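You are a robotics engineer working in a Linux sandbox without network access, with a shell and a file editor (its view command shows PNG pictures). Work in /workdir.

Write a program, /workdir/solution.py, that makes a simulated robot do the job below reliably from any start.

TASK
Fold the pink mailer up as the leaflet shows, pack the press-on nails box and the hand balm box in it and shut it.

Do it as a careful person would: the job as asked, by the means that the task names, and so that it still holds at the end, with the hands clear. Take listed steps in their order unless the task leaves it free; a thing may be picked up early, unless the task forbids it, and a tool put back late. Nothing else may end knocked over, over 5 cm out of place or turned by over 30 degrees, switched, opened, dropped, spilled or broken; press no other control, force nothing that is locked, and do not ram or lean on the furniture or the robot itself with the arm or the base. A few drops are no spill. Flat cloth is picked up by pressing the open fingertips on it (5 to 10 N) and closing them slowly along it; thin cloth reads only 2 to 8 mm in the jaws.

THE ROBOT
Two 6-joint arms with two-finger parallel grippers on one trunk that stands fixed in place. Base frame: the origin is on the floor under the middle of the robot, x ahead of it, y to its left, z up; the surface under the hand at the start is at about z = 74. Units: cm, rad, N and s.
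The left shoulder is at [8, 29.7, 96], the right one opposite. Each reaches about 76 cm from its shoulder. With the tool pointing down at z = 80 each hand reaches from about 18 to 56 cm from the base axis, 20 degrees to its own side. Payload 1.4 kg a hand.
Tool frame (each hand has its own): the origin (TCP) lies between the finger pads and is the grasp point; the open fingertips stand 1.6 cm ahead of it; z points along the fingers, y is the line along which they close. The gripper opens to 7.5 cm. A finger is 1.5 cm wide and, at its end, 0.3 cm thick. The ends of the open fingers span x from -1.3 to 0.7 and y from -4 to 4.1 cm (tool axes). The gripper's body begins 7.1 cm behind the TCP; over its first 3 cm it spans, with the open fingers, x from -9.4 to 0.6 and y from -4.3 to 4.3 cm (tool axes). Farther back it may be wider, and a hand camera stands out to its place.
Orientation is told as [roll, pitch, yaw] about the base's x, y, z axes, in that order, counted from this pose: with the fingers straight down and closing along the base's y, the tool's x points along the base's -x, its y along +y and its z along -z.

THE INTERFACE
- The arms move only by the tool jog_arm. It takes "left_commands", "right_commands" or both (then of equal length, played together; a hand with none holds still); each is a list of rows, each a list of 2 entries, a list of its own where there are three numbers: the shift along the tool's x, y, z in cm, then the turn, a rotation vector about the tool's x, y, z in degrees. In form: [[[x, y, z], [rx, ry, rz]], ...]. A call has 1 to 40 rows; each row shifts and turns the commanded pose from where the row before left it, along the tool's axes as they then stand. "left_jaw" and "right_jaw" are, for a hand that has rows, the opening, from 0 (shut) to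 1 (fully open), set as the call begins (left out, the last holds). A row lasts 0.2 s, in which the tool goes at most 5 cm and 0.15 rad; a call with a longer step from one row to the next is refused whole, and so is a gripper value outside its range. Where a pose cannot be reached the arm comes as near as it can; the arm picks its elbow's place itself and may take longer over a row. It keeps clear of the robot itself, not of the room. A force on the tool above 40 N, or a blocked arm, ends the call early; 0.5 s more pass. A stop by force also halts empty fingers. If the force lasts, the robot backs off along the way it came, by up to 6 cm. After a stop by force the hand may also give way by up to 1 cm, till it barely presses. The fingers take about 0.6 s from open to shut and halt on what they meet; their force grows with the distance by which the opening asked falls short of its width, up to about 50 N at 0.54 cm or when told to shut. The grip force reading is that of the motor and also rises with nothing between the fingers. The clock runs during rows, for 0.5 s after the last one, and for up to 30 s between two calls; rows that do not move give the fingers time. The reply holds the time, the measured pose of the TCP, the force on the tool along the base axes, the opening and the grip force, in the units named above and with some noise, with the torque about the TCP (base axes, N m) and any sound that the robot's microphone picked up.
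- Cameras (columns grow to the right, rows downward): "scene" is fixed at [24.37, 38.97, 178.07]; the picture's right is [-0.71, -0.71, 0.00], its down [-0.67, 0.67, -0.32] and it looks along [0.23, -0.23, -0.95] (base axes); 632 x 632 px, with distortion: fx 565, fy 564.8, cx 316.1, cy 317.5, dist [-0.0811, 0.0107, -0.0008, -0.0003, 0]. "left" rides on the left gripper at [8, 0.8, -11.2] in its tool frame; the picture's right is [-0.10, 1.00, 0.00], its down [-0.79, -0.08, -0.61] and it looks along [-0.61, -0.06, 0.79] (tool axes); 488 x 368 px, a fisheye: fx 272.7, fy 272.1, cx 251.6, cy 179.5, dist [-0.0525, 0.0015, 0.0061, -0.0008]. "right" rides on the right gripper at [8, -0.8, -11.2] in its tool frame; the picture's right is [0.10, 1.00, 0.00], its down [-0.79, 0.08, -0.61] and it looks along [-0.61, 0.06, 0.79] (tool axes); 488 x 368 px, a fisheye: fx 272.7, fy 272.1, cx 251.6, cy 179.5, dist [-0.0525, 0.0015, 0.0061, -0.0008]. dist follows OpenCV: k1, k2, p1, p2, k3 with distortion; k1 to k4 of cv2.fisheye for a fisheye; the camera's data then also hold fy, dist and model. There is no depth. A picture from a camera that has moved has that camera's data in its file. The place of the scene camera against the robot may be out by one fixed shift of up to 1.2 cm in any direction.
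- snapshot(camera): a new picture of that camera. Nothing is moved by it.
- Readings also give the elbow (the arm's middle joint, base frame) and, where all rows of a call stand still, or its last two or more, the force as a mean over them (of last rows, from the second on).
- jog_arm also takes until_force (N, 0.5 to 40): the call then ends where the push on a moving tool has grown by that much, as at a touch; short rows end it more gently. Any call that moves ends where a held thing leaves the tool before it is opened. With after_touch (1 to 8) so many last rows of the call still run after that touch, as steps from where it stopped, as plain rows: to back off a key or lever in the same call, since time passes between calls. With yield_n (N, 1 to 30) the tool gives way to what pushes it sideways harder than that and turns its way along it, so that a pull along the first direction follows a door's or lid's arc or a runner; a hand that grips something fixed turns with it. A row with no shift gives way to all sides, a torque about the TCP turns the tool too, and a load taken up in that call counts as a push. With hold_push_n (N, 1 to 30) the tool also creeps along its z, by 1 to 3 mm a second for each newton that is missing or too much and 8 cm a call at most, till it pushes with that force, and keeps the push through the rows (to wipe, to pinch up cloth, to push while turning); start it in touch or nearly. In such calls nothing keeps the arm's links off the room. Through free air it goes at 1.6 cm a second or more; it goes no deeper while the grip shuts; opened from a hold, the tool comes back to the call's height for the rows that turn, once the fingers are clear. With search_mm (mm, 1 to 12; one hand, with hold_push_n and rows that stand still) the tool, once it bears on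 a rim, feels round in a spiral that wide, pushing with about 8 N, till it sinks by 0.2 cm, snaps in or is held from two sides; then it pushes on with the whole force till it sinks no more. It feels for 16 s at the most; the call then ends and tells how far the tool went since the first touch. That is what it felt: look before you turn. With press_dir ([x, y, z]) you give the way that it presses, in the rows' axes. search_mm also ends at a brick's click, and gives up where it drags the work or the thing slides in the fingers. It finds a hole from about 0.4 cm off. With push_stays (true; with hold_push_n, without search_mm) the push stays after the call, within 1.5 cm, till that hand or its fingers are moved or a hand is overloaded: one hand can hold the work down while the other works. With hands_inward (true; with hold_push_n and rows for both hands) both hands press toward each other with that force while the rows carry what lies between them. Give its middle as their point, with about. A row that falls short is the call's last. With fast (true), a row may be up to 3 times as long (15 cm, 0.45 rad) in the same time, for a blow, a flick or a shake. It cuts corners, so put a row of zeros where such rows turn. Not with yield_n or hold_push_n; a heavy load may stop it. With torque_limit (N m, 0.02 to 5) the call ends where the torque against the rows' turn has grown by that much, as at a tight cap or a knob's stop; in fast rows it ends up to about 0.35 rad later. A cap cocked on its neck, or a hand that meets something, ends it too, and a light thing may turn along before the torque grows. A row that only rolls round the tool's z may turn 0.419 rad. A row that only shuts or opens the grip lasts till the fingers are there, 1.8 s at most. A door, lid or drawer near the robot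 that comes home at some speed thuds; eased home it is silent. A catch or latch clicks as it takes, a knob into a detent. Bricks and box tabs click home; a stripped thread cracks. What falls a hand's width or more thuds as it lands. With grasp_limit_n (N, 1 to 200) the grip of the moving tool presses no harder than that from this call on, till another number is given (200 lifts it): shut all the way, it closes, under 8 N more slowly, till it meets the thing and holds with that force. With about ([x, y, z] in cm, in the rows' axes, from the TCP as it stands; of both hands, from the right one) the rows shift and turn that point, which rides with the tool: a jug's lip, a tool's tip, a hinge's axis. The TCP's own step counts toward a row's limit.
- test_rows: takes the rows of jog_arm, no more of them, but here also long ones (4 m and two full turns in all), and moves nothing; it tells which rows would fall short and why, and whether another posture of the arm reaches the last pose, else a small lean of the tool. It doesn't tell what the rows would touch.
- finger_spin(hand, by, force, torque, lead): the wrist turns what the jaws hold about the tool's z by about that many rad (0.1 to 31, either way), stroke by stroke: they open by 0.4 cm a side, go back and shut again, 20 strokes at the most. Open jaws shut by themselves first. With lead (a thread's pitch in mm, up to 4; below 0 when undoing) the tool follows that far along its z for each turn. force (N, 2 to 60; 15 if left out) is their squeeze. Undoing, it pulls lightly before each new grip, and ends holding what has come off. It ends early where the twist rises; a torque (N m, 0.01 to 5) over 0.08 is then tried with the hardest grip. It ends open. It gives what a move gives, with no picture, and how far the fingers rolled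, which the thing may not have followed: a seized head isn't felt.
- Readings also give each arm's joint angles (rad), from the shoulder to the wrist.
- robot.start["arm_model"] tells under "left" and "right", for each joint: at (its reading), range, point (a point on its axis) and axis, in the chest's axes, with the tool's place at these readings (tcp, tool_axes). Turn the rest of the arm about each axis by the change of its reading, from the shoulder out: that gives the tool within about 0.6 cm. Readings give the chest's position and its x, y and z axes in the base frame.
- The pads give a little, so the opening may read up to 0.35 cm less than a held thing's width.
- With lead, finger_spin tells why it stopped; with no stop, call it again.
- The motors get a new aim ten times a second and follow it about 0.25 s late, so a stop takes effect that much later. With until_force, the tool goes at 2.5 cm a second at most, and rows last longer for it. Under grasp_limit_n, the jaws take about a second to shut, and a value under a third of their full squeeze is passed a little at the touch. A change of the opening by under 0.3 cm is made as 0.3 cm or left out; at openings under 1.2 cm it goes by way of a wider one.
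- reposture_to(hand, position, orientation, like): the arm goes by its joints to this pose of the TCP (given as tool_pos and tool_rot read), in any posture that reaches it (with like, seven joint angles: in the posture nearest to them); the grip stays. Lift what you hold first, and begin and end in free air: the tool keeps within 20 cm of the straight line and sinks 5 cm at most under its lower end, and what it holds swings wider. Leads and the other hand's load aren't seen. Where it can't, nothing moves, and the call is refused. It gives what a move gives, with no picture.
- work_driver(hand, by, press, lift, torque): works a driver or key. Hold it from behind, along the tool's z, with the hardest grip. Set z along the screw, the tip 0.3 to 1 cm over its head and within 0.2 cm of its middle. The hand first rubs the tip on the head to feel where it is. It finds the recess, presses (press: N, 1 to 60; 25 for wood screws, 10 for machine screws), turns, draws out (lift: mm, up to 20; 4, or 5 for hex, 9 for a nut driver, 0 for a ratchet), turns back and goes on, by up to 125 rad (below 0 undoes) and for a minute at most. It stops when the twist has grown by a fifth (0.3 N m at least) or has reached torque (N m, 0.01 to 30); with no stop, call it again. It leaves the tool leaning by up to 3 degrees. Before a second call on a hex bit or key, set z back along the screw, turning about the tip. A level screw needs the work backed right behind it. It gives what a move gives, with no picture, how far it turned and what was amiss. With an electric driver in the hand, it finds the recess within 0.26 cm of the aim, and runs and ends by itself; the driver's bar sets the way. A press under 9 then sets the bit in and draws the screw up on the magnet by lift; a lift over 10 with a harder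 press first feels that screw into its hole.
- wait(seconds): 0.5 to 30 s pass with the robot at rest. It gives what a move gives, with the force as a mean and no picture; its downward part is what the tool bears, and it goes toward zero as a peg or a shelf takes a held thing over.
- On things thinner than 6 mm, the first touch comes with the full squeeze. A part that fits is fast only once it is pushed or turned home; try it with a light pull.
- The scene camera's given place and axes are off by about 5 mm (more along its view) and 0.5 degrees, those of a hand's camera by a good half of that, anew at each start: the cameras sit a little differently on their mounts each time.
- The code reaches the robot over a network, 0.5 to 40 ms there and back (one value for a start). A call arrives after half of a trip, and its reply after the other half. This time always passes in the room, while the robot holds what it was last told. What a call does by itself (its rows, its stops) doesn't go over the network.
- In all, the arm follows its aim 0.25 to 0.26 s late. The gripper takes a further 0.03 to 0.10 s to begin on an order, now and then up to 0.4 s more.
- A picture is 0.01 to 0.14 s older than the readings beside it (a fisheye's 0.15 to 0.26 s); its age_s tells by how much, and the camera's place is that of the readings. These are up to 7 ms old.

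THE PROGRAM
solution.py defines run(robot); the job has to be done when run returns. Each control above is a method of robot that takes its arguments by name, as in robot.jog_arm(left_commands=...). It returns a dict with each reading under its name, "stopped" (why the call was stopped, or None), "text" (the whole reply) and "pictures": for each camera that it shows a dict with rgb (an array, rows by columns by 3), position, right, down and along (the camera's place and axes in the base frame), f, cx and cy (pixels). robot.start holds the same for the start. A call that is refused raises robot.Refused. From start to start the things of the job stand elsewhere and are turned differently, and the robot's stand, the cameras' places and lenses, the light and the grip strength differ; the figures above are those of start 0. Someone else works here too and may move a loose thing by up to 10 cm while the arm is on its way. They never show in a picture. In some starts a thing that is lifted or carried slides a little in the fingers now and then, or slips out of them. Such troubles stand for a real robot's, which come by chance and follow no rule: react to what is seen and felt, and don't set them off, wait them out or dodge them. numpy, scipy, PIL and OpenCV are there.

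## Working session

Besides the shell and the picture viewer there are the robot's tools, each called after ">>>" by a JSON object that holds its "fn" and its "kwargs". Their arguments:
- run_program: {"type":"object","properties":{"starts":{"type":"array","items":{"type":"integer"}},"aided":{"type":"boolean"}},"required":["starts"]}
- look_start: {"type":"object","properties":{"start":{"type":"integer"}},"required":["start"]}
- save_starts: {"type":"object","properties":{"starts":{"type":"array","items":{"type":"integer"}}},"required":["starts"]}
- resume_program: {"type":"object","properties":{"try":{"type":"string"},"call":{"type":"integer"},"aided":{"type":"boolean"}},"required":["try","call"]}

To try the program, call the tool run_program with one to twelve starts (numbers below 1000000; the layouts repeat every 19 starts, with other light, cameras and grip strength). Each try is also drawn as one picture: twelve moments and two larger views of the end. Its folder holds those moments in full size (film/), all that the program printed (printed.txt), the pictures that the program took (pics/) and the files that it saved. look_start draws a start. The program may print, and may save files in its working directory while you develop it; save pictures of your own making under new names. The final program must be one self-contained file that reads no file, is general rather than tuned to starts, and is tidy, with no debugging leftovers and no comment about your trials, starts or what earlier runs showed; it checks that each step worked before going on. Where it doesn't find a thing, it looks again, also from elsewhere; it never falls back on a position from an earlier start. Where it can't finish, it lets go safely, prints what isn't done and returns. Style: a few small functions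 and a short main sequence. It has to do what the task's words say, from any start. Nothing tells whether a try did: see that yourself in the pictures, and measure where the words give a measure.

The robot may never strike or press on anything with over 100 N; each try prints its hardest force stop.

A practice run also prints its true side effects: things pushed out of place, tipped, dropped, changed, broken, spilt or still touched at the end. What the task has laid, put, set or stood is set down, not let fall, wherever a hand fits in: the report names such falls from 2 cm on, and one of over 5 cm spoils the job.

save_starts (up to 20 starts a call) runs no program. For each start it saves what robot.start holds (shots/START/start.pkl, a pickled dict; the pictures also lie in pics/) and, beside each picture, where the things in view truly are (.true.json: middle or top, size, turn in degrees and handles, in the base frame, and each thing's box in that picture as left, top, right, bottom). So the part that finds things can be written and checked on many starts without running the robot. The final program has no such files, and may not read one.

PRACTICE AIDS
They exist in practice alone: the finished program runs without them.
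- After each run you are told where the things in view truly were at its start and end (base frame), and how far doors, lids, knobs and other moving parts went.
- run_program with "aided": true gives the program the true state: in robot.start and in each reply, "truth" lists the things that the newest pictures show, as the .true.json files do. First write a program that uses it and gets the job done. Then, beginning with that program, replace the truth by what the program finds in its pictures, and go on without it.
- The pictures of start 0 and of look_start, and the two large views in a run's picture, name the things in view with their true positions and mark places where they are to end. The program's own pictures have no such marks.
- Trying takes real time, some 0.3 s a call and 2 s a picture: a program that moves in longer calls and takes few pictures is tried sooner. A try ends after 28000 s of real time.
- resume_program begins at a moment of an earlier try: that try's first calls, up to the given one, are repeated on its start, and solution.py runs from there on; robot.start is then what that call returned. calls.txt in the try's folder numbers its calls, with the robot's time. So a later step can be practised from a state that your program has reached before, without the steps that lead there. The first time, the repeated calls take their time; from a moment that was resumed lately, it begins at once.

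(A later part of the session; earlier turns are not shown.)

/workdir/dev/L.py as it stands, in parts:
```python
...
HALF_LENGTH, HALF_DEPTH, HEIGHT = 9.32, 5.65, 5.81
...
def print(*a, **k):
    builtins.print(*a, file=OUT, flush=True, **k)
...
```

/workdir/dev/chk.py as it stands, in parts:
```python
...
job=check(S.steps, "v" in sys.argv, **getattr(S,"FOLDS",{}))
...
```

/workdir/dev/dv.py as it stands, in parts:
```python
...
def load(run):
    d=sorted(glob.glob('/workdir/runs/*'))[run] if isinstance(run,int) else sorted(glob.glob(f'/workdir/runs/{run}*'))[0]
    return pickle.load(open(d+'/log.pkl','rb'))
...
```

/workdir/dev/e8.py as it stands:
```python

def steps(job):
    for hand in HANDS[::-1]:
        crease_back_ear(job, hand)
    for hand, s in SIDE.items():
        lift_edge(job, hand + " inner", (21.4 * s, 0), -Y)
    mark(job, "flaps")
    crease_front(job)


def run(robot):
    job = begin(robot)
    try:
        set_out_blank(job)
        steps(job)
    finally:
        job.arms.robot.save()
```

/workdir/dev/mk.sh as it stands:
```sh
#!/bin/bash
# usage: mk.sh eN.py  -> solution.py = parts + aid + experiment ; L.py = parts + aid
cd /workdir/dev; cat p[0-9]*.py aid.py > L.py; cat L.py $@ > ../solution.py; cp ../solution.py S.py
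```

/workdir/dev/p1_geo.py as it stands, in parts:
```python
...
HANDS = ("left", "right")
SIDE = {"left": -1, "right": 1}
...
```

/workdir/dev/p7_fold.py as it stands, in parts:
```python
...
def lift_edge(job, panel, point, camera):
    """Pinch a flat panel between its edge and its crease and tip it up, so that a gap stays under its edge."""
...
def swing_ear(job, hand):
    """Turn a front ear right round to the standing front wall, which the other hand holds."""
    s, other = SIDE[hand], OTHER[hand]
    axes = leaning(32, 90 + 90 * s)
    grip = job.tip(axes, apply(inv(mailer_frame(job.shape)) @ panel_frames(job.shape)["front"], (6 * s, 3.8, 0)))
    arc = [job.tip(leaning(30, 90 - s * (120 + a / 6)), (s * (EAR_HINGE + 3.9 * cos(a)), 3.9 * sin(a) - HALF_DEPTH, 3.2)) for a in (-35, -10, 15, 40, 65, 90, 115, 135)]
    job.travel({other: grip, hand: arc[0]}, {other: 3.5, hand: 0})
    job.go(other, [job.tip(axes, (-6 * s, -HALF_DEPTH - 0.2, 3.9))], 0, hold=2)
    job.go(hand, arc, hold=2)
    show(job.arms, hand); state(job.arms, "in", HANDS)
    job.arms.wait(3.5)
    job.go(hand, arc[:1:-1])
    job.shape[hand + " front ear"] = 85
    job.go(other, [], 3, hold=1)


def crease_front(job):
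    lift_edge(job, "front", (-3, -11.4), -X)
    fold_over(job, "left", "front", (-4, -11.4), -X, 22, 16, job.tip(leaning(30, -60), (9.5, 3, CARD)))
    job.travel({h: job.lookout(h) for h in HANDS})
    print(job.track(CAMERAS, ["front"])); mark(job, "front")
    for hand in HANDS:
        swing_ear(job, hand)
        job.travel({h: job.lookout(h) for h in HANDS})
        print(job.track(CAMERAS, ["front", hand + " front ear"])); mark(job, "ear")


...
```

```bash
cd /workdir/dev && cat dry.py chk.py dv.py ov.py sheet.py
```

```text
"""Kinematic dry run: job = dry(spot, folds); call steps; prints per move: joint room, hand-hand gap, table/plate clearance, card hits."""
import robot_dev, sys
import S
from S import *
from scipy.spatial import cKDTree
def hand_points(hand, w):
    P, tag = [], []
    for b in np.arange(0, 8.8, 0.5):
        x0 = np.interp(b, [0, 5, 6.5], [-.55, -5.3, -9.4]); th = np.interp(b, [0, 7.3], [.3, 2.85])
        for x in np.linspace(x0, .6, int((.6 - x0) / .5) + 2):
            for s in (-1, 1):
                for t in np.linspace(0, th, int(th / .6) + 2):
                    P.append((x, s * (w / 2 + t), 1.6 - b)); tag.append("tip" if b < 1.1 else "fing")
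    for x in np.arange(-9.4, .7, 1):
        for y in np.linspace(-4.3, 4.3, 9):
            for z in (-7.1, -8.1, -9.1, -10.1): P.append((x, y, z)); tag.append("body")
    for a in range(0, 360, 20):
        for z in np.arange(-10, -20.1, -1): P.append((-4.4 + 3.1 * cos(a), 3.1 * sin(a), z)); tag.append("motor")
        for e in range(-75, 76, 25): P.append((8 + 1.9 * cos(a) * cos(e), -.8 * SIDE[hand] + 1.9 * sin(a) * cos(e), -11.6 + 1.9 * sin(e))); tag.append("cam")
    for t in np.linspace(0, 1, 16): P.append((-1.5 + 9.5 * t, 0, -13 + 1.4 * t)); tag.append("cam")
    return np.array(P), np.array(tag)
def card_hits(P, tag, shape, margin=0.0):
    out = {}
    for n, F in panel_frames(shape).items():
        if n is None: continue
        Q = apply(inv(F), P); o = np.array(PANELS[n][2], np.float32)
        near = np.nonzero((abs(Q[:, 2]) < 0.27) & (Q[:, 0] > o[:, 0].min() - margin) & (Q[:, 0] < o[:, 0].max() + margin) & (Q[:, 1] > o[:, 1].min() - margin) & (Q[:, 1] < o[:, 1].max() + margin) & ((tag != "tip") | (P[:, 2] > TABLE + 1)))[0]
        if abs(F[2, 2]) > .99 and F[2, 3] < TABLE + .5: continue
        for i in near:
            d = cv2.pointPolygonTest(o, (float(Q[i, 0]), float(Q[i, 1])), True)
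            if d > -margin: out[n + ":" + tag[i]] = max(out.get(n + ":" + tag[i], -9), d)
    return out
class Fake:
    Refused = ValueError
    def __init__(self):
        self.start = pickle.load(open("/workdir/shots/8/start.pkl", "rb")); self.r = dict(self.start); self.t = 0; self.log = []; self.verbose = True; self.worst = {}
        self.T = {h: pose(Rotation.from_euler("xyz", self.r[h + "_tool_rot"]).as_matrix() @ DOWN, self.r[h + "_tool_pos"]) for h in HANDS}; self.w = dict.fromkeys(HANDS, 7.5); self.trace = []
    def reply(self):
        r = dict(self.r, time_s=round(self.t, 1), stopped=None, text="")
        for h, T in self.T.items():
            r[h + "_tool_pos"], r[h + "_tool_rot"], r[h + "_gripper_width"] = T[:3, 3], Rotation.from_matrix(T[:3, :3] @ DOWN).as_euler("xyz"), max(self.w[h], .25)
        return r
    def wait(self, seconds): self.t += seconds; return self.reply()
    def reposture_to(self, hand, position, orientation):
        self.T[hand] = pose(Rotation.from_euler("xyz", orientation).as_matrix() @ DOWN, position); self.t += 1.5; return self.reply()
    def jog_arm(self, **kw):
        n = max(len(kw.get(h + "_commands", [])) for h in HANDS); self.t += .2 * n + .5
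        for h in HANDS:
            if h + "_jaw" in kw:
                assert h + "_commands" in kw and 0 <= kw[h + "_jaw"] <= 1
                self.w[h] = 7.5 * kw[h + "_jaw"]
        H = {h: hand_points(h, self.w[h]) for h in HANDS}; m = {}; hits = {}
        def low(k, v): m[k] = min(m.get(k, 99), v)
        for k in range(n):
            P = {}
            for h in HANDS:
                if h + "_commands" in kw:
                    p, r = kw[h + "_commands"][k]; assert norm(p) <= 5 and norm(r) <= 8.59
                    self.T[h] = self.T[h] @ pose(turn(r), p)
                P[h] = apply(self.T[h], H[h][0]); tag = H[h][1]
                if h + "_commands" in kw:
                    low("table", P[h][(tag != "tip") & (tag != "fing"), 2].min() - TABLE)
                    low("plate", np.maximum(P[h][:, 0] - 15, P[h][:, 2] - 84.5).min())
                for key, d in card_hits(P[h], tag, self.job.shape, .4).items():
                    key = h[0].upper() + ">" + key; hits[key] = max(hits.get(key, (-9, 0)), (round(d, 1), k))
            low("hands", cKDTree(P["left"][::2]).query(P["right"][::2])[0].min())
            self.trace.append((dict(self.T), dict(self.w), dict(self.job.shape)))
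        m.update(self.room); self.room.clear()
        f = sys._getframe(1); names = []
        while f:
            if f.f_code.co_name not in ("move", "go", "<module>"): names.append(f"{f.f_code.co_name}:{f.f_lineno - f.f_code.co_firstlineno}")
            f = f.f_back
        lim = dict(table=1, plate=1, hands=2.2); names = [x for x in names[::-1] if not x.startswith(("run:", "check:", "<"))]
        where = ">".join(names[-3:] if names and names[-1].startswith("travel") else names[-2:]).replace(">travel:5", "T"); self.seen[where] = self.seen.get(where, 0) + 1
        rec = REPORT.setdefault((where, self.seen[where]), {"#": len(self.trace)})
        for k, v in m.items():
            if v < lim.get(k, 4) and (k == "table") == self.nominal: rec[k] = min(rec.get(k, (99,)), (round(v, 1), self.name))
        for k, v in hits.items():
            if self.nominal and (self.verbose or not k.endswith("tip")) and not (k.endswith("fing") and k[:-4] + "tip" in hits and not self.verbose): rec[k] = max(rec.get(k, (-9,)), (v[0], self.name + str(v[1])))
        return self.reply()
def dry(spot, verbose=True, **folds):
    R = Fake(); job = R.job = Job(R); R.verbose = verbose; R.room = {}
    job.shape.update(zip(PLACE, spot)); job.shape.update({k.replace("_", " "): v for k, v in folds.items()})
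    old = job.arms.command
    def command(h, T):
        q = inverse(h, T); room = np.minimum(q - JOINT_LOW, JOINT_HIGH - q); k = f"{h[0]}J{room.argmin() + 1}"
        R.room[k] = min(R.room.get(k, 99), room.min() - 10 * norm((forward(h, q) - T)[:3, 3])); return old(h, T)
    job.arms.command = command
    job.track = lambda *a, **k: 1.0
    S.mark = S.show = S.probe = lambda *a, **k: 0
    S.state = lambda *a, **k: (None, {})
    for h, s in SIDE.items(): job.arms.reposture(h, job.tip(aim((-.3 * s, .3, -1), (s, -1, 0)), (12 * s, 0, 10)))
    R.seen, R.nominal, R.name = {}, False, ""
    return job
def draw(items, eyes=((-60, 0, 20), (0, -60, 12), (0.1, 0, 60)), path="/workdir/v/a.png", scale=8, size=(400, 300), centre=(0, 3, 6)):
    """items: list of (T dict, w dict, shape); orthographic views from base-frame directions."""
    rows = []
    for T, w, shape in items:
        ims = []
        for e in eyes:
            f = unit(e); r = unit(np.cross(Z, f)); u = np.cross(f, r); c = apply(mailer_frame(shape), centre)
            px = lambda P: np.round(np.c_[(P - c) @ r * scale + size[0] / 2, size[1] / 2 - (P - c) @ u * scale]).astype(np.int32)
            im = np.full((size[1], size[0], 3), 255, np.uint8)
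            for h in T:
                for x, y in px(apply(T[h], hand_points(h, w[h])[0])): cv2.circle(im, (int(x), int(y)), 1, (220, 160, 100) if h == "left" else (120, 200, 120), -1)
            for n, F in panel_frames(shape).items():
                if n: cv2.polylines(im, [px(apply(F, EDGES[n]))], True, (120, 0, 220), 1, cv2.LINE_AA)
            ims.append(im)
        rows.append(np.hstack(ims))
    cv2.imwrite(path, np.vstack(rows))

REPORT = {}
SPOTS = dict(a=(35, 10, -86), b=(34, 22, -94), c=(36, 16, -80))
def check(program, verbose=False, spots="abc", **folds):
    real, loud = S.pushing, S.print; S.print = lambda *a, **k: None
    for name in spots:
        for nominal in (False, True):
            S.pushing = (lambda h, T, *a: T) if nominal else real
            job = dry(SPOTS[name], verbose, **folds); job.arms.robot.nominal, job.arms.robot.name = nominal, name; job.arms.robot.save = lambda: 0
            program(job)
    S.pushing, S.print = real, loud
    for (where, k), rec in REPORT.items():
        if len(rec) > 1: print(f"#{rec.pop('#')} {where}({k})", " ".join(f"{key}={v[0]}{v[1]}" for key, v in rec.items()))
    print("time", round(job.arms.robot.t)); REPORT.clear()
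    return job
from dry import *
job=check(S.steps, "v" in sys.argv, **getattr(S,"FOLDS",{}))
n=[int(a) for a in sys.argv[1:] if a.isdigit()]
if n: draw([job.arms.robot.trace[k-1] for k in n])
import robot_dev
from L import *
import glob, time, json
def load(run):
    d=sorted(glob.glob('/workdir/runs/*'))[run] if isinstance(run,int) else sorted(glob.glob(f'/workdir/runs/{run}*'))[0]
    return pickle.load(open(d+'/log.pkl','rb'))
NAME={"F":"front","B":"back","lid":"lid","T":"tuck"}
for c,s in (("L","left"),("R","right")):
    NAME.update({c+"o":s+" outer",c+"t":s+" rim",c+"i":s+" inner",c+"F":s+" front ear",c+"B":s+" back ear",c+"w":s+" wing"})
LONG={"pink mailer "+k:NAME[v] for k,v in SHORT.items()}
def true_shape(things_lists, shape=None):
    sh=dict(shape or FLAT); piv={}; c=None
    for T in things_lists:
        for t in T or []:
            if t['name']=='pink mailer': c=t; sh.update(x=t['centre'][0],y=t['centre'][1],yaw=t['yaw'])
            elif 'now' in t: sh[LONG[t['name']]]=t['now']; piv[LONG[t['name']]]=t
    if 'x' not in sh: return sh
    use=[n for n in piv if 'ear' not in n and 'wing' not in n]
    def res(p):
        f=panel_frames(dict(sh,x=p[0],y=p[1],yaw=p[2]))
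        return np.concatenate([f[n][:2,3]-piv[n]['pivot'][:2] for n in use]+[[p[0]-sh['x'],p[1]-sh['y'],(p[2]-sh['yaw'])*0.1]])
    p=least_squares(res,[sh['x'],sh['y'],sh['yaw']]).x
    return dict(sh,x=p[0],y=p[1],yaw=p[2])
def overlay(view,faces,frame=None,col=(255,0,0),im=None,k=1):
    if im is None: im=cv2.resize(view.picture['rgb'][:,:,::-1],None,fx=k,fy=k,interpolation=cv2.INTER_CUBIC)
    for f in faces: cv2.polylines(im,[np.round(((view.pixels(f,frame)+.5)*k-.5)*8).astype(np.int32)],True,col,1,cv2.LINE_AA,3)
    return im
def grid(ims,cols,path='/workdir/v/a.png'):
    ims=list(ims); h,w=ims[0].shape[:2]; ims=[cv2.resize(i,(w,h)) for i in ims]
    while len(ims)%cols: ims.append(ims[0]*0)
    cv2.imwrite(path,np.vstack([np.hstack(ims[i:i+cols]) for i in range(0,len(ims),cols)]))
def nudge(p): return pose(turn(p[:3]),p[3:6])
def rpose(r,h): return pose(Rotation.from_euler("xyz", r[h + "_tool_rot"]).as_matrix() @ DOWN, r[h + "_tool_pos"])
"""ov.py RUN cols scale idx... : logged pictures with the estimated model (blue) and hand tips (green)"""
from dv import *
L=load(sys.argv[1]); cols=int(sys.argv[2]); k=float(sys.argv[3]); ims=[]
def logged_view(e):
    c=list(e['r']['pictures'])[0]; v=View(e['r']['pictures'][c]); J,E=e['extra']
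    if c=='scene': v.frame=nudged(v.frame,E['scene_error'])
    else: v.frame=forward(c,inverse(c,v.frame@inv(E['mount'][c]))+e['arms']['offset'][c])@pose(p=E['shift'][c])@E['mount'][c]
    return c,v
for a in sys.argv[4:]:
    i=int(a.rstrip('n'))-1; e=L[i]; c,v=logged_view(e)
    nxt=[x for x in L[i:] if x['name']!='snapshot']
    sh=(nxt[0] if nxt else e)['extra'][0]['shape']
    im=overlay(v,[] if a.endswith('n') else mailer_faces(sh,v.frame[:3,3]),k=2 if c=='scene' else 1)
    if c=='scene':
        x,y=(v.pixels(apply(mailer_frame(sh),(0,4,2)))*2).astype(int); x=np.clip(x,244,im.shape[1]-244); y=np.clip(y,184,im.shape[0]-184); im=im[y-184:y+184,x-244:x+244].copy()
    cv2.putText(im,f"{i+1} {c}",(5,18),0,.6,(0,255,255),2); ims.append(cv2.resize(im,(int(488*k),int(368*k)),interpolation=cv2.INTER_AREA))
grid(ims,cols)
import sys,glob,pickle,cv2,numpy as np
# usage: sheet.py run(-1=last) cam|all [idx list or a:b] [cols] [width]
run=sys.argv[1]
d=sorted(glob.glob('/workdir/runs/*'))[int(run)] if run.startswith('-') else glob.glob(f'/workdir/runs/{run}*')[0]
L=pickle.load(open(d+'/log.pkl','rb'))
cam=sys.argv[2]
sel=sys.argv[3] if len(sys.argv)>3 else ':'
cols=int(sys.argv[4]) if len(sys.argv)>4 else 3
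W=int(sys.argv[5]) if len(sys.argv)>5 else 488
ims=[]
for i,e in enumerate(L):
    for c,p in (e['r'].get('pictures') or {}).items():
        if cam!='all' and c not in cam: continue
        if ':' in sel:
            a,b=sel.split(':')
            if not int(a or 0)<=i+1<=int(b or 1e9): continue
        elif str(i+1) not in sel.split(','): continue
        im=p['rgb'][:,:,::-1]
        if c=='scene':
            sys.path.insert(0,'/workdir/dev'); from L0 import project
            ctr=[t['centre'] for t in e['r'].get('truth') or [] if t['name']=='pink mailer'] or [[37,6,78]]
            x,y=project(p,np.array(ctr[0])+[3,0,4]).astype(int)
            im=cv2.getRectSubPix(np.ascontiguousarray(im),(320,241),(float(x),float(y)))
        im=cv2.resize(im,(W,W*368//488),interpolation=cv2.INTER_CUBIC)
        cv2.putText(im,f"{i+1} {c[0]} {e['tag']}",(4,16),0,0.5,(255,60,0),2)
        ims.append(im)
while len(ims)%cols: ims.append(ims[0]*0)
cv2.imwrite('/workdir/v/a.png',np.vstack([np.hstack(ims[i:i+cols]) for i in range(0,len(ims),cols)]))
```

View /workdir/start0/pics/000_scene.png

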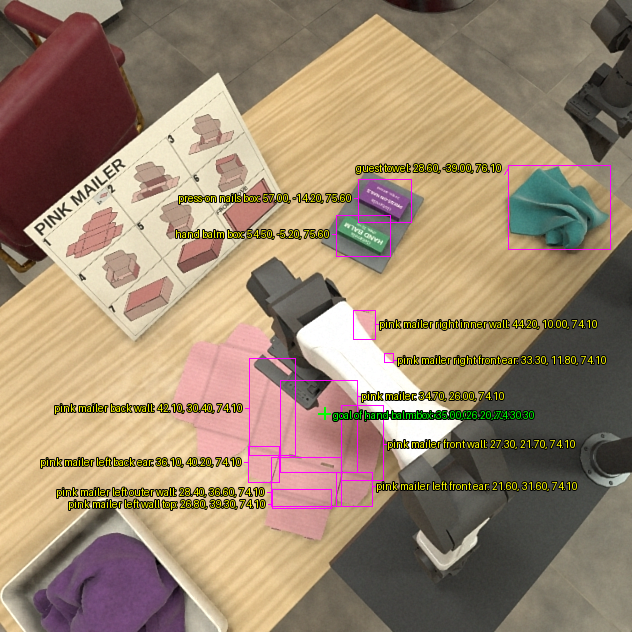

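```bash
cd /workdir/dev && ./mk.sh e8.py && time python3 chk.py
```

```text
#202 steps:4>lift_edge:16(1) L>left back ear:fing=0.7c1
#235 steps:4>lift_edge:16(2) R>right back ear:fing=0.6a1 L>right back ear:fing=0.8b1
#246 crease_front:1>lift_edge:9T(1) hands=0.1b
#277 crease_front:2>fold_over:4T(1) plate=0.4b
#298 crease_front:2>fold_over:7(1) plate=0.4b lJ3=3.2b
#336 crease_front:6>swing_ear:8(1) hands=2.0c L>front:fing=0.2a9
#342 crease_front:6>swing_ear:11(1) hands=2.0c L>front:fing=0.2a0
#373 crease_front:6>swing_ear:8(2) hands=1.9a R>front:fing=0.5b9
#379 crease_front:6>swing_ear:11(2) hands=1.9a R>front:fing=0.5b0
time 124
real	0m17.844s
user	0m17.912s
sys	0m0.064s
```

```bash
cd /workdir/dev && python3 - <<'E'
import re
s=open('e8.py').read()
s=s.replace('''    for hand, s in SIDE.items():
        lift_edge(job, hand + " inner", (21.4 * s, 0), -Y)''','''    for hand in HANDS[::-1]:
        lift_edge(job, hand + " inner", (21.4 * SIDE[hand], -1.5), -Y)''')
open('e8.py','w').write(s)
s=open('p7_fold.py').read()
s=s.replace('-X, 22, 16, job.tip','-X, 22, 13, job.tip').replace('(6 * s, 3.8, 0)','(7 * s, 3.8, 0)').replace('(-6 * s, -HALF_DEPTH - 0.2, 3.9)','(-7 * s, -HALF_DEPTH - 0.2, 3.9)')
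open('p7_fold.py','w').write(s)
E
./mk.sh e8.py && python3 chk.py
```

```text
#203 steps:4>lift_edge:16(1) R>right back ear:fing=-0.1a1 L>right back ear:fing=0.3b1
#235 steps:4>lift_edge:16(2) L>left back ear:fing=-0.0b1
#258 crease_front:1>lift_edge:10(1) plate=0.9b
#281 crease_front:2>fold_over:4T(1) plate=0.9b
#302 crease_front:2>fold_over:7(1) plate=0.8b
#339 crease_front:6>swing_ear:8(1) L>front:fing=0.2a9
#345 crease_front:6>swing_ear:11(1) L>front:fing=0.2a0
#376 crease_front:6>swing_ear:8(2) R>front:fing=0.5b9
#382 crease_front:6>swing_ear:11(2) R>front:fing=0.5b0
time 125
```

>>> {"fn": "run_program", "kwargs": {"starts": [8,10], "aided": true}}

```text
start 8: the program ran to its end; ended at 173 s after 103 calls; force stops 0; side effects: none; picture: runs/027_start8/film.png
truly, at the start (base frame, cm): pink mailer middle [26.1, 8.5, 74.1], turned -93.0 degrees; press-on nails box middle [46.8, -28.3, 75.6], turned -105.0 degrees; pink mailer inside top [26.5, 8.5, 74.3], turned -93.0 degrees; hand balm box middle [55.8, -30.7, 75.6], turned -105.0 degrees; guest towel middle [23.6, -49.0, 76.1], its own corners [[19.2, -44.2, 74.3], [25.2, -50.5, 74.6], [31.5, -59.0, 74.6], [28.8, -38.4, 74.5]], 35% lying open; pink mailer back wall middle [34.7, 8.0, 74.1], turned to -0.0 degrees (shut 90.0, open 0.0); pink mailer front wall middle [17.6, 8.9, 74.1], turned to 0.0 degrees (shut 90.0, open 0.0); pink mailer left outer wall middle [26.8, 20.7, 74.1], turned to -0.0 degrees (shut 90.0, open 0.0); pink mailer right outer wall middle [25.5, -3.7, 74.1], turned to -0.0 degrees (shut 90.0, open 0.0); pink mailer left back ear middle [35.1, 19.5, 74.1], turned to 0.0 degrees (shut 90.0, open 0.0); pink mailer left front ear middle [18.3, 20.4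, 74.1], turned to -0.0 degrees (shut 90.0, open 0.0); pink mailer right back ear middle [33.9, -3.4, 74.1], turned to 0.0 degrees (shut 90.0, open 0.0); pink mailer right front ear middle [17.1, -2.5, 74.1], turned to -0.0 degrees (shut 90.0, open 0.0); pink mailer left wall top middle [26.9, 24.0, 74.1], turned to 0.0 degrees (shut 90.0, open 0.0); pink mailer right wall top middle [25.3, -7.0, 74.1], turned to 0.0 degrees (shut 90.0, open 0.0); pink mailer lid middle [43.1, 7.6, 74.1], turned to -0.0 degrees (shut 90.0, open 0.0)
truly, at the end (base frame, cm): pink mailer middle [37.1, 14.4, 74.2], turned -86.0 degrees; press-on nails box middle [46.8, -28.3, 75.6], turned -105.0 degrees; pink mailer inside top [37.5, 14.5, 74.3], turned -86.0 degrees; hand balm box middle [55.8, -30.7, 75.6], turned -105.0 degrees; pink mailer right inner wall middle [38.5, -4.1, 74.9], turned to 14.0 degrees (shut 90.0, open 0.0); pink mailer right wall top middle [38.2, -1.0, 74.2], turned to -0.0 degrees (shut 90.0, open 0.0); pink mailer left inner wall middle [35.7, 33.0, 74.9], turned to 14.6 degrees (shut 90.0, open 0.0); pink mailer right outer wall middle [38.0, 2.2, 74.2], turned to 0.1 degrees (shut 90.0, open 0.0); pink mailer left wall top middle [35.9, 29.9, 74.2], turned to -0.3 degrees (shut 90.0, open 0.0); pink mailer right front ear middle [29.6, 2.4, 74.3], turned to 0.1 degrees (shut 90.0, open 0.0); pink mailer left front ear middle [27.8, 25.3, 74.3], turned to 0.8 degrees (shut 90.0, open 0.0); pink mailer left outer wall middle [36.2, 26.7, 74.2], turned to 0.3 degrees (shut 90.0, open 0.0); pink mailer right back ear middle [46.3, 3.6, 74.2], turned to 0.0 degrees (shut 90.0, open 0.0); pink mailer left back ear middle [44.8, 23.7, 76.7], turned to 98.3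 degrees (shut 90.0, open 0.0); pink mailer front wall middle [28.6, 13.8, 74.3], turned to 3.1 degrees (shut 90.0, open 0.0); pink mailer back wall middle [45.6, 15.1, 74.2], turned to -0.4 degrees (shut 90.0, open 0.0)
truly, parts that move: pink mailer back wall turns from 90 (shut) to 0 (open) degrees: -0 at the start, -0.7 to -0 on the way, -0.4 at the end; pink mailer front wall turns from 90 (shut) to 0 (open) degrees: 0 at the start, 0 to 3.5 on the way, 3.1 at the end; pink mailer left outer wall turns from 90 (shut) to 0 (open) degrees: -0 at the start, -0 to 0.4 on the way, 0.3 at the end; pink mailer right outer wall turns from 90 (shut) to 0 (open) degrees: -0 at the start, -0.1 to 0.1 on the way, 0.1 at the end; pink mailer left back ear turns from 90 (shut) to 0 (open) degrees: 0 at the start, 0 to 169.8 on the way, 98.3 at the end; pink mailer left front ear turns from 90 (shut) to 0 (open) degrees: -0 at the start, -0 to 0.8 on the way, 0.8 at the end; pink mailer right back ear turns from 90 (shut) to 0 (open) degrees: 0 at the start, -0.1 to 0 on the way, 0 at the end; pink mailer right front ear turns from 90 (shut) to 0 (open) degrees: -0 at the start, -0 to 0.1 on the way, 0.1 at the end

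start 10: the program ran to its end; ended at 189 s after 109 calls; force stops 0; side effects: none; picture: runs/027_start10/film.png
truly, at the start (base frame, cm): pink mailer middle [23.1, 21.4, 74.1], turned -75.0 degrees; press-on nails box middle [42.0, -9.3, 75.6], turned -92.0 degrees; pink mailer inside top [23.5, 21.5, 74.3], turned -75.0 degrees; hand balm box middle [51.3, -9.6, 75.6], turned -92.0 degrees; pink mailer back wall middle [31.3, 23.7, 74.1], turned to -0.0 degrees (shut 90.0, open 0.0); pink mailer lid middle [39.4, 25.9, 74.1], turned to -0.0 degrees (shut 90.0, open 0.0); pink mailer right back ear middle [34.2, 12.5, 74.1], turned to 0.0 degrees (shut 90.0, open 0.0); pink mailer right lid wing middle [42.2, 15.9, 74.1], turned to 0.0 degrees (shut 90.0, open 0.0); pink mailer right outer wall middle [26.3, 9.6, 74.1], turned to -0.0 degrees (shut 90.0, open 0.0); pink mailer left back ear middle [28.2, 34.7, 74.1], turned to 0.0 degrees (shut 90.0, open 0.0); guest towel middle [23.6, -39.0, 76.1], its own corners [[19.2, -34.2, 74.3], [25.2, -40.5, 74.6], [31.5, -49.0, 74.6], [28.8, -28.4, 74.5]], 35% lying open; pink mailer left lid wing middle [36.8, 35.9, 74.1], turned to 0.0 degrees (shut 90.0, open 0.0); pink mailer tuck flap middle [47.2, 28.0, 74.1], turned to -0.0 degrees (shut 90.0, open 0.0); pink mailer right wall top middle [27.2, 6.5, 74.1], turned to 0.0 degrees (shut 90.0, open 0.0); pink mailer left outer wall middle [19.8, 33.2, 74.1], turned to -0.0 degrees (shut 90.0, open 0.0); pink mailer front wall middle [14.9, 19.1, 74.1], turned to 0.0 degrees (shut 90.0, open 0.0)
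truly, at the end (base frame, cm): pink mailer middle [35.3, 23.1, 74.2], turned -87.0 degrees; press-on nails box middle [42.0, -9.3, 75.6], turned -92.0 degrees; pink mailer inside top [35.7, 23.1, 74.3], turned -87.0 degrees; hand balm box middle [51.3, -9.6, 75.6], turned -92.0 degrees; pink mailer right inner wall middle [36.2, 4.5, 74.7], turned to 10.4 degrees (shut 90.0, open 0.0); pink mailer right wall top middle [36.1, 7.6, 74.2], turned to -0.0 degrees (shut 90.0, open 0.0); pink mailer left inner wall middle [34.3, 41.7, 74.2], turned to 0.0 degrees (shut 90.0, open 0.0); pink mailer left wall top middle [34.5, 38.6, 74.2], turned to -0.0 degrees (shut 90.0, open 0.0); pink mailer right outer wall middle [35.9, 10.9, 74.2], turned to -0.0 degrees (shut 90.0, open 0.0); pink mailer left outer wall middle [34.7, 35.3, 74.2], turned to 0.0 degrees (shut 90.0, open 0.0); pink mailer right front ear middle [27.5, 11.2, 74.2], turned to 0.1 degrees (shut 90.0, open 0.0); pink mailer left front ear middle [26.3, 34.1, 74.2], turned to 0.1 degrees (shut 90.0, open 0.0); pink mailer left back ear middle [43.2, 32.1, 76.6], turned to 99.6 degrees (shut 90.0, open 0.0); pink mailer right back ear middle [44.3, 12.1, 74.2], turned to 0.0 degrees (shut 90.0, open 0.0); pink mailer front wall middle [26.8, 22.7, 74.2], turned to -0.0 degrees (shut 90.0, open 0.0); order board middle [46.5, -9.5, 74.4], turned -92.0 degrees
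truly, parts that move: pink mailer back wall turns from 90 (shut) to 0 (open) degrees: -0 at the start, -0 to -0 on the way, 0 at the end; pink mailer lid turns from 90 (shut) to 0 (open) degrees: -0 at the start, -0 to 0.1 on the way, 0 at the end; pink mailer right back ear turns from 90 (shut) to 0 (open) degrees: 0 at the start, -0.1 to 0 on the way, 0 at the end; pink mailer right lid wing turns from 90 (shut) to 0 (open) degrees: 0 at the start, 0 to 0 on the way, 0 at the end; pink mailer right outer wall turns from 90 (shut) to 0 (open) degrees: -0 at the start, -0.1 to 0.1 on the way, -0 at the end; pink mailer left back ear turns from 90 (shut) to 0 (open) degrees: 0 at the start, 0 to 172 on the way, 99.6 at the end; pink mailer left lid wing turns from 90 (shut) to 0 (open) degrees: 0 at the start, 0 to 0.2 on the way, 0.2 at the end; pink mailer tuck flap turns from 90 (shut) to 0 (open) degrees: -0 at the start, -0 to -0 on the way, 0 at the end
```

```bash
cd /workdir && cut -c1-230 runs/027_start8/out.txt; echo; cut -c1-230 runs/027_start10/out.txt
```

```text
(35, 10, -86) True
@@ 6 t=11.5 drag | est x=34.3 y=9.9 yaw=-88.9 | true ([35.1, 10.4, 74.2], -89.0, 0) 
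True
@@ 16 t=18.8 cal | est x=34.0 y=10.6 yaw=-88.9 | true ([35.1, 10.4, 74.2], -89.0, 0) 
   lift right back ear left 0.05 0.0
## 21 t=31.7 up ([34.6, 12.4, 74.2], -88.0, 0)  | - Lo,Lt,Li,LF
   25  r goal [41.8  5.6 77.2] err [-0.02  0.01 -0.01] dq [-0.1  0.1 -0.3  0.5 -0.3 -0. ] F [-3.2, -3.0, 1.0] w 4.0
## 26 t=41.4 down ([34.7, 13.6, 74.1], -87.0, 0)  | - Li,RF,Lw,T
0.8855656697009102
@@ 33 t=50.9 right back ear | est right back ear=138.9 x=33.6 y=13.8 yaw=-86.9 | true ([34.7, 13.6, 74.1], -87.0, 0) 
   lift left back ear left 5.2 4.53
## 38 t=64.2 up ([34.7, 13.9, 74.2], -87.0, 0) LB=39 | - F,RB,Rw,T
   42  l goal [41.  19.3 77.2] err [0.07 0.2  0.13] dq [-0.2 -0.4  0.2  0.   0.3 -0.1] F [-1.7, 1.9, 3.4] w 4.0
## 43 t=74.1 down ([34.7, 13.7, 74.1], -87.0, 0) LB=170 | - Li,LF,Rw,T
0.8623376623376623
@@ 50 t=83.7 left back ear | est left back ear=96.8 right back ear=138.9 x=33.7 y=13.8 yaw=-86.9 | true ([34.7, 13.7, 74.2], -87.0, 0) LB=98
   lift right inner right 5.7 5.1
## 55 t=97.0 up ([34.7, 13.6, 74.2], -87.0, 0) Ri=40 LB=98 | - lid,Lw,Rw,T
   lift left inner left 5.72 5.28
## 61 t=111.7 up ([34.7, 13.8, 74.2], -87.0, 0) Ri=14 Li=39 LB=98 | - B,lid,Rw,T
@@ 62 t=113.0 flaps | est left inner=12.0 left back ear=96.8 right inner=12.0 right back ear=138.9 x=33.7 y=13.8 yaw=-86.9 | true ([34.7, 13.8, 74.2], -87.0, 0) Ri=14 Li=39 LB=98
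   lift front left 5.95 4.38
## 67 t=126.5 up ([34.3, 13.6, 74.2], -86.0, 0) F=4 Ri=14 Li=15 LB=98 | - lid,Lw,Rw,T
!! call 69 None [('left hand out of reach, approached as far as the arm can', "row 7 (row 7: the arm would meet the robot's body; short by 2.8 cm and 0.017 rad)")]
!! call 71 None [('left hand out of reach, approached as far as the arm can', "row 2 (row 2: the arm would meet the robot's body; short by 1.5 cm and 0.0 rad)")]
   71  l goal [22.4 17.5 78.1] err [0. 0. 0.] dq [0. 0. 0. 0. 0. 0.] F [0.4, 1.5, 3.3] w 3.98
## 72 t=132.6 down ([34.5, 13.7, 74.1], -86.0, 0) F=4 Ri=14 | - Li,LB,Lw,T
0.8986842105263158
@@ 79 t=141.8 front | est front=3.7 left inner=12.0 left back ear=96.8 right inner=12.0 right back ear=138.9 x=33.4 y=13.9 yaw=-86.4 | true ([34.5, 13.7, 74.2], -86.0, 0) F=4 Ri=14 Li=15 LB=98
   82  l goal [29.8 20.2 78.8] err [-0.11  0.24 -0.12] dq [-0.1  0.2 -0.1  0.6  0.3 -0.5] F [3.0, 0.6, -0.7] w 0.0
## 84 t=148.5 in ([36.1, 14.6, 74.2], -85.0, 0) F=3 Ri=14 Li=15 LB=98 | - lid,Lw,Rw,T
0.8455696202531645
@@ 91 t=157.5 ear | est front=3.9 left inner=12.0 left front ear=-3.9 left back ear=96.8 right inner=12.0 right back ear=138.9 x=35.1 y=14.8 yaw=-84.5 | true ([36.1, 14.6, 74.2], -85.0, 0) F=3 Ri=14 Li=15 LB=98
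   94  r goal [32.5  8.1 78.8] err [-0.24 -0.12 -0.7 ] dq [ 0.2  0.7  0.6 -1.   0.2  0.5] F [-2.6, -4.2, 0.3] w 0.0
## 96 t=164.3 in ([37.1, 14.4, 74.2], -86.0, 0) F=3 Ri=14 Li=15 LF=1 LB=98 | - lid,Lw,Rw,T
0.8655126498002663
@@ 103 t=173.3 ear | est front=4.7 left inner=12.0 left front ear=-3.9 left back ear=96.8 right inner=12.0 right front ear=-3.0 right back ear=138.9 x=36.1 y=14.7 yaw=-85.9 | true ([37.1, 14.4, 74.2], -86.0, 0) F=3 Ri=14 Li=15 LF=

(34, 21, -94) True
@@ 6 t=11.9 drag | est x=31.7 y=20.9 yaw=-85.0 | true ([32.6, 21.3, 74.2], -85.0, 0) 
(34, 21, -94) True
@@ 9 t=18.2 drag | est x=33.2 y=20.9 yaw=-90.2 | true ([34.0, 21.3, 74.2], -90.0, 0) 
(34, 21, -94) True
@@ 12 t=24.2 drag | est x=33.7 y=20.9 yaw=-92.0 | true ([34.5, 21.2, 74.2], -92.0, 0) 
True
@@ 22 t=31.6 cal | est x=34.7 y=21.3 yaw=-92.0 | true ([34.5, 21.2, 74.2], -92.0, 0) 
   lift right back ear left 0.0 0.0
## 27 t=44.4 up ([34.1, 23.3, 74.2], -91.0, 0)  | - Lo,Lt,Li,LF,Lw
   31  r goal [42.2 15.9 77.2] err [0.06 0.08 0.11] dq [-0.1  0.1 -0.5  0.5 -0.3 -0. ] F [-3.2, -5.1, 3.0] w 3.99
## 32 t=54.0 down ([34.4, 24.7, 74.1], -90.0, 0)  | - Li,RF,Lw,T
0.8605230386052304
@@ 39 t=63.4 right back ear | est right back ear=140.8 x=34.6 y=24.6 yaw=-89.9 | true ([34.4, 24.7, 74.2], -90.0, 0) 
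   lift left back ear left 5.84 3.92
## 44 t=77.0 up ([34.4, 25.0, 74.2], -90.0, 0) LB=10 | - F,RB,Rw,T
   48  l goal [42.3 29.8 77.2] err [0.33 0.5  0.13] dq [-0.4 -0.1 -0.5  0.2  0.4 -0.4] F [-0.1, 1.9, 2.8] w 3.99
## 49 t=86.5 down ([34.4, 24.9, 74.1], -90.0, 0) LB=172 | - Li,LF,Rw,T
0.7902813299232737
@@ 56 t=96.1 left back ear | est left back ear=99.7 right back ear=140.8 x=34.7 y=24.8 yaw=-89.8 | true ([34.4, 24.9, 74.2], -90.0, 0) LB=100
   lift right inner left 5.18 5.18
## 61 t=110.0 up ([34.4, 24.9, 74.2], -90.0, 0) Rt=3 Ri=37 LB=100 | - Lt,Li,LF,Lw,T
   lift left inner left 0.0 0.0
## 67 t=124.2 up ([34.7, 23.5, 74.2], -87.0, 0) Ri=10 LB=100 | - B,lid,Rw,T
@@ 68 t=125.5 flaps | est left inner=12.0 left back ear=99.7 right inner=12.0 right back ear=140.8 x=34.7 y=24.8 yaw=-89.8 | true ([34.7, 23.5, 74.2], -87.0, 0) Ri=10 LB=100
   lift front left 5.21 2.97
## 73 t=139.1 up ([34.7, 22.6, 74.2], -87.0, 0) Ri=10 LB=100 | - lid,Lw,Rw,T
!! call 75 None [('left hand out of reach, approached as far as the arm can', "row 7 (row 7: the arm would meet the robot's body; short by 2.2 cm and 0.017 rad)")]
   77  l goal [34.3 29.  76.9] err [ 0.11 -0.4  -0.28] dq [ 0.6  0.9 -0.  -1.  -0.3  0.5] F [-2.5, 0.2, 1.9] w 3.95
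## 78 t=147.9 down ([35.0, 22.9, 74.1], -87.0, 0) Ri=10 LB=100 | - lid,Lw,Rw,T
0.7808398950131233
@@ 85 t=156.7 front | est front=3.7 left inner=12.0 left back ear=99.7 right inner=12.0 right back ear=140.8 x=35.2 y=22.8 yaw=-86.9 | true ([35.0, 22.9, 74.2], -87.0, 0) Ri=10 LB=100
   88  l goal [31.6 29.1 78.8] err [ 0.09 -0.4  -0.04] dq [ 0.6 -0.1  0.8 -1.7 -0.3  0.8] F [3.1, 1.5, -1.2] w 0.0
## 90 t=163.6 in ([35.2, 23.1, 74.2], -87.0, 0) Ri=10 LB=100 | - lid,Lw,Rw,T
0.7159235668789808
@@ 97 t=173.0 ear | est front=-3.7 left inner=12.0 left front ear=-0.5 left back ear=99.7 right inner=12.0 right back ear=140.8 x=35.4 y=23.0 yaw=-87.2 | true ([35.2, 23.1, 74.2], -87.0, 0) Ri=10 LB=100
   100  r goal [32.5 16.4 78.8] err [-0.24  0.01 -1.09] dq [ 0.3  1.3  0.2 -0.9  0.3  0.6] F [-1.7, -4.6, 0.8] w 0.0
## 102 t=179.9 in ([35.3, 23.1, 74.2], -87.0, 0) Ri=10 LB=100 | - lid,Lw,Rw,T
0.7687338501291989
@@ 109 t=188.8 ear | est front=-4.2 left inner=12.0 left front ear=-0.5 left back ear=99.7 right inner=12.0 right front ear=1.0 right back ear=140.8 x=35.5 y=23.0 yaw=-87.3 | true ([35.3, 23.1, 74.2], -87.0, 0) Ri=10 LB=100
```

```bash
cd /workdir/dev && cat e7.py | head -60; cut -c1-200 ../runs/026_start8/out.txt | head -70; python3 - <<'E'
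from dv import *
for run in ("027_start8","027_start10"):
    L=load(run)
    for i,e in enumerate(L):
        if "lift_edge" in e["tag"] and e["name"]=="jog_arm":
            r=e["r"]; print(run[4:],i+1,r["time_s"],*[(r[h+"_gripper_width"],r[h+"_finger_force"],r[h+"_ft_force"]) for h in HANDS if r[h+"_tool_pos"][2]<80])
E
```

```text
def upright(hand, point):
    """The hand's pose with its shut fingertips at a point, leaning no more than its reach asks for."""
    out = (point - shoulder(hand)) * [1, 1, 0]
    lean = np.clip(2 * (norm(out) - 42), 0, 45)
    axes = aim(unit(out) * sin(lean) - Z * cos(lean), -out)
    return pose(axes, point - axes @ TIP)


def drag_blank(job, spot, N, k):
    """Slide the blank toward a spot under a pressed fingertip of each hand."""
    paths = {}
    for hand, point in (("left", (-6, 9, CARD)), ("right", (16, 1, CARD))):
        way = [apply(between(mailer_frame(job.shape), flat_pose(*spot), t), point) for t in np.linspace(0, 1, 14)]
        paths[hand] = [upright(hand, way[0] + h * Z) for h in (4, 0.9, 0.4, 0)] + [pushing(hand, upright(hand, way[0]), -f * Z) for f in (N / 2, N)]
        paths[hand] += [pushing(hand, upright(hand, p), unit(way[-1] - way[0]) * k * N * min(1, (i + 1) / 4) - N * Z) for i, p in enumerate(way)]
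        paths[hand] += [paths[hand][-1], upright(hand, way[-1]), upright(hand, way[-1] + 7 * Z)]
    job.arms.move({h: p[:1] for h, p in paths.items()}, jaws=dict.fromkeys(HANDS, 0))
    job.arms.move(paths)


def run(robot):
    job = begin(robot, "017_start10", 10); g = job.arms
    try:
        def fix():
            for c in ("scene", "left", "right"):
                M, A, I = truth(g.robot.snapshot(camera=c))
                if I: job.shape.update(x=I[0][0], y=I[0][1], yaw=I[1]); break
            return np.array([job.shape[k] for k in PLACE])
        p = fix()
        for d, N, k in (((8,2,0),4,.5), ((0,0,-20),4,.5), ((0,0,15),8,.5), ((-6,0,0),8,.5), ((0,-4,-15),8,0), ((7,0,0),8,0), ((0,6,0),8,.5), ((0,-5,0),12,.3)):
            drag_blank(job, p + d, N, k)
            q = fix(); print(d, N, k, "->", q - p, g.reply["time_s"]); p = q
    finally:
        g.robot.save()
   23 land front 16 7 tip [-2.9   6.52  0.02] F [ -0.2   3.  -18.6] [0.0]
   25 w 5.47 tip [-2.78  6.34  0.01] F [ -0.2   2.1 -18.5] [0.1]
   27 15 w 5.45 tip [-2.69  6.12  1.51] F [-0.8  1.5 -7.1] [14.8]
   29 35.0 w 5.45 tip [-2.6   5.13  3.34] F [-1.1 -0.7 -9. ] [34.7]
   31 rel tip [-3.53  4.58  6.78] F [ 0.5 -1.7  2. ] [10.0]
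0.7602739726027398
@@ 34 t=44.0  | est front=13.0 x=34.8 y=10.6 yaw=-85.7 | true ([36.0, 10.5, 74.2], -86.0, 0) F=10
   37 land left back ear 12 0 tip [ 2.11  5.83 -0.16] F [  0.1   2.3 -12.8] [0.1]
   39 w 6.65 tip [ 2.1   5.74 -0.17] F [ -0.1   1.5 -12.9] [0.1]
   41 15 w 6.35 tip [2.12 5.45 1.47] F [ 0.3  1.  -3.4] [0.1]
   43 35.0 w 6.0 tip [2.12 4.32 3.55] F [ 0.2 -0.2 -5.6] [0.1]
   45 rel tip [2.51 4.47 7.09] F [-0.6 -1.1  0.4] [0.1]
0.8447368421052631
@@ 48 t=56.4  | est front=13.0 left back ear=0.5 x=34.9 y=10.8 yaw=-86.0 | true ([36.0, 10.6, 74.2], -86.0, 0) 
   51 land left rim 12 5 tip [-0.19  6.92 -0.05] F [  0.3   2.6 -14.2] [0.0, 0.0]
   53 w 5.55 tip [-0.23  6.6  -0.09] F [  0.    1.3 -13.5] [-0.1, 0.2]
   55 15 w 5.2 tip [-0.16  6.42  1.49] F [ 0.1 -0.3 -2.1] [1.9, 12.8]
   57 35.0 w 5.2 tip [-0.14  5.47  3.34] F [ 0.1 -2.3 -4.1] [4.3, 30.0]
   59 rel tip [0.4  5.46 6.84] F [-0.9 -2.5  1.9] [-0.2, 7.6]
0.7240506329113924
@@ 62 t=71.7  | est front=13.0 left rim=11.5 left back ear=0.5 x=34.8 y=10.6 yaw=-86.0 | true ([36.0, 10.5, 74.2], -86.0, 0) F=10 Li=8
   65 land left wing 12 8 tip [ 6.59  5.42 -0.2 ] F [ -0.2   1.6 -12.5] [0.1]
   67 w 5.08 tip [ 6.53  5.25 -0.25] F [ -0.2   1.  -11.2] [0.1]
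   69 15 w 5.03 tip [6.57 5.07 1.24] F [-0.3  0.5 -3.8] [15.6]
   71 35.0 w 2.83 tip [6.49 3.63 2.47] F [-0.3 -0.1 -5.5] [4.4]
   73 rel tip [6.8  3.92 6.33] F [-0.4 -0.9  0.1] [4.7]
0.7327327327327328
@@ 76 t=87.6  | est front=13.0 left rim=11.5 left back ear=0.5 left wing=20.7 x=34.8 y=10.7 yaw=-86.4 | true ([35.9, 10.5, 74.2], -86.0, 0) Lw=5
   79 land right back ear 8 3 tip [-2.27  5.7  -0.19] F [ 0.1  1.3 -8.9] [0.0]
   81 w 5.45 tip [-2.11  5.18 -0.21] F [ 0.2  0.7 -9.3] [0.0]
   83 15 w 3.48 tip [-2.17  4.69  1.11] F [-0.5  1.4 -5.2] [0.0]
   85 35.0 w 0.0 tip [-0.85  4.83  1.87] F [ 2.8  2.5 -1.9] [-0.0]
!! call 86 None [('right hand out of reach, approached as far as the arm can', 'row 3 (row 3: joint 4 at its end (1 is at the shoulder); short by 1.0 cm and 0.0 rad)')]
   87 rel tip [0.02 6.41 4.57] F [0. 0. 0.] [-0.0]
0.9544159544159544
@@ 90 t=105.3  | est front=13.0 left rim=11.5 left back ear=0.5 left wing=20.7 right back ear=-2.1 x=34.2 y=10.9 yaw=-86.8 | true ([35.3, 10.6, 74.2], -87.0, 0) Lw=5
start8 17 22.0 (7.47, 0.1, [0.7, 0.1, 2.1])
start8 18 23.9 (7.45, 0.0, [2.8, 0.0, 15.3])
start8 19 29.8 (0.05, 3.8, [-2.0, 0.6, 13.4])
start8 20 31.7 (0.0, 0.0, [3.1, -4.2, 5.5])
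start8 22 33.3
start8 34 54.5 (7.5, 0.1, [1.1, 0.9, 2.7])
start8 35 56.4 (7.47, 0.0, [0.2, -2.0, 14.2])
start8 36 62.3 (5.2, 5.6, [-1.0, 2.6, 14.2])
start8 37 64.2 (4.53, 11.1, [-3.5, 4.3, 14.8])
start8 39 65.8
start8 51 87.0 (7.5, 0.1, [0.7, 0.9, 2.5])
start8 52 88.9 (7.47, 0.1, [0.9, 3.7, 16.0])
start8 53 94.8 (5.7, 4.8, [-0.6, 0.0, 16.3])
start8 54 97.0 (5.1, 12.5, [-3.6, -6.8, 17.3])
start8 56 98.5
start8 57 101.3 (7.5, 0.0, [0.2, 1.6, 2.7])
start8 58 103.3 (7.47, 0.0, [-1.9, -1.5, 15.8])
start8 59 109.2 (5.72, 6.3, [-0.3, 1.5, 13.6])
start8 60 111.7 (5.28, 12.1, [-2.2, 5.0, 13.2])
start8 62 113.0
start8 63 116.7 (7.47, 0.1, [-1.0, 0.5, 1.5])
start8 64 118.6 (7.45, 0.0, [-0.4, 0.5, 17.3])
start8 65 124.5 (5.95, 7.8, [-1.8, 0.7, 17.3])
start8 66 126.5 (4.38, 0.0, [-5.6, 0.9, 13.0])
start8 68 128.0
start10 23 34.8 (7.46, 0.1, [0.8, 0.4, 1.9])
start10 24 36.7 (7.46, 0.0, [-1.1, 1.5, 17.8])
start10 25 42.5 (0.0, 43.3, [-1.0, -1.6, 15.8])
start10 26 44.4 (0.0, 42.8, [0.8, -2.2, 9.4])
start10 28 45.9
start10 40 67.0 (7.49, 0.0, [-1.1, 1.0, 2.8])
start10 41 68.9 (7.46, 0.1, [0.2, -3.5, 17.5])
start10 42 74.8 (5.84, 7.4, [-0.2, 0.0, 14.6])
start10 43 77.0 (3.92, 0.0, [-0.7, -0.8, 15.2])
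start10 45 78.5
start10 57 100.2 (7.49, 0.1, [-0.6, 0.4, 2.8])
start10 58 102.1 (7.46, 0.0, [-0.7, 1.7, 17.4])
start10 59 108.0 (5.18, 10.2, [-0.1, -2.2, 16.4])
start10 60 110.0 (5.18, 9.9, [-0.1, -3.1, 14.8])
start10 62 111.5
start10 63 114.4 (7.46, 0.0, [0.4, -0.5, 2.2])
start10 64 116.3 (7.42, 0.2, [-0.5, -3.3, 19.9])
start10 65 122.2 (0.0, 1.5, [-0.4, 0.1, 16.1])
start10 66 124.2 (0.0, 0.1, [0.9, 3.1, 5.6])
start10 68 125.5
start10 69 129.2 (7.49, 0.0, [0.4, -0.4, 1.3])
start10 70 131.1 (7.46, 0.1, [2.7, 0.4, 12.9])
start10 71 137.0 (5.21, 4.7, [-0.2, 0.0, 13.2])
start10 72 139.1 (2.97, 0.1, [-1.2, 0.0, 10.9])
start10 74 140.6
```

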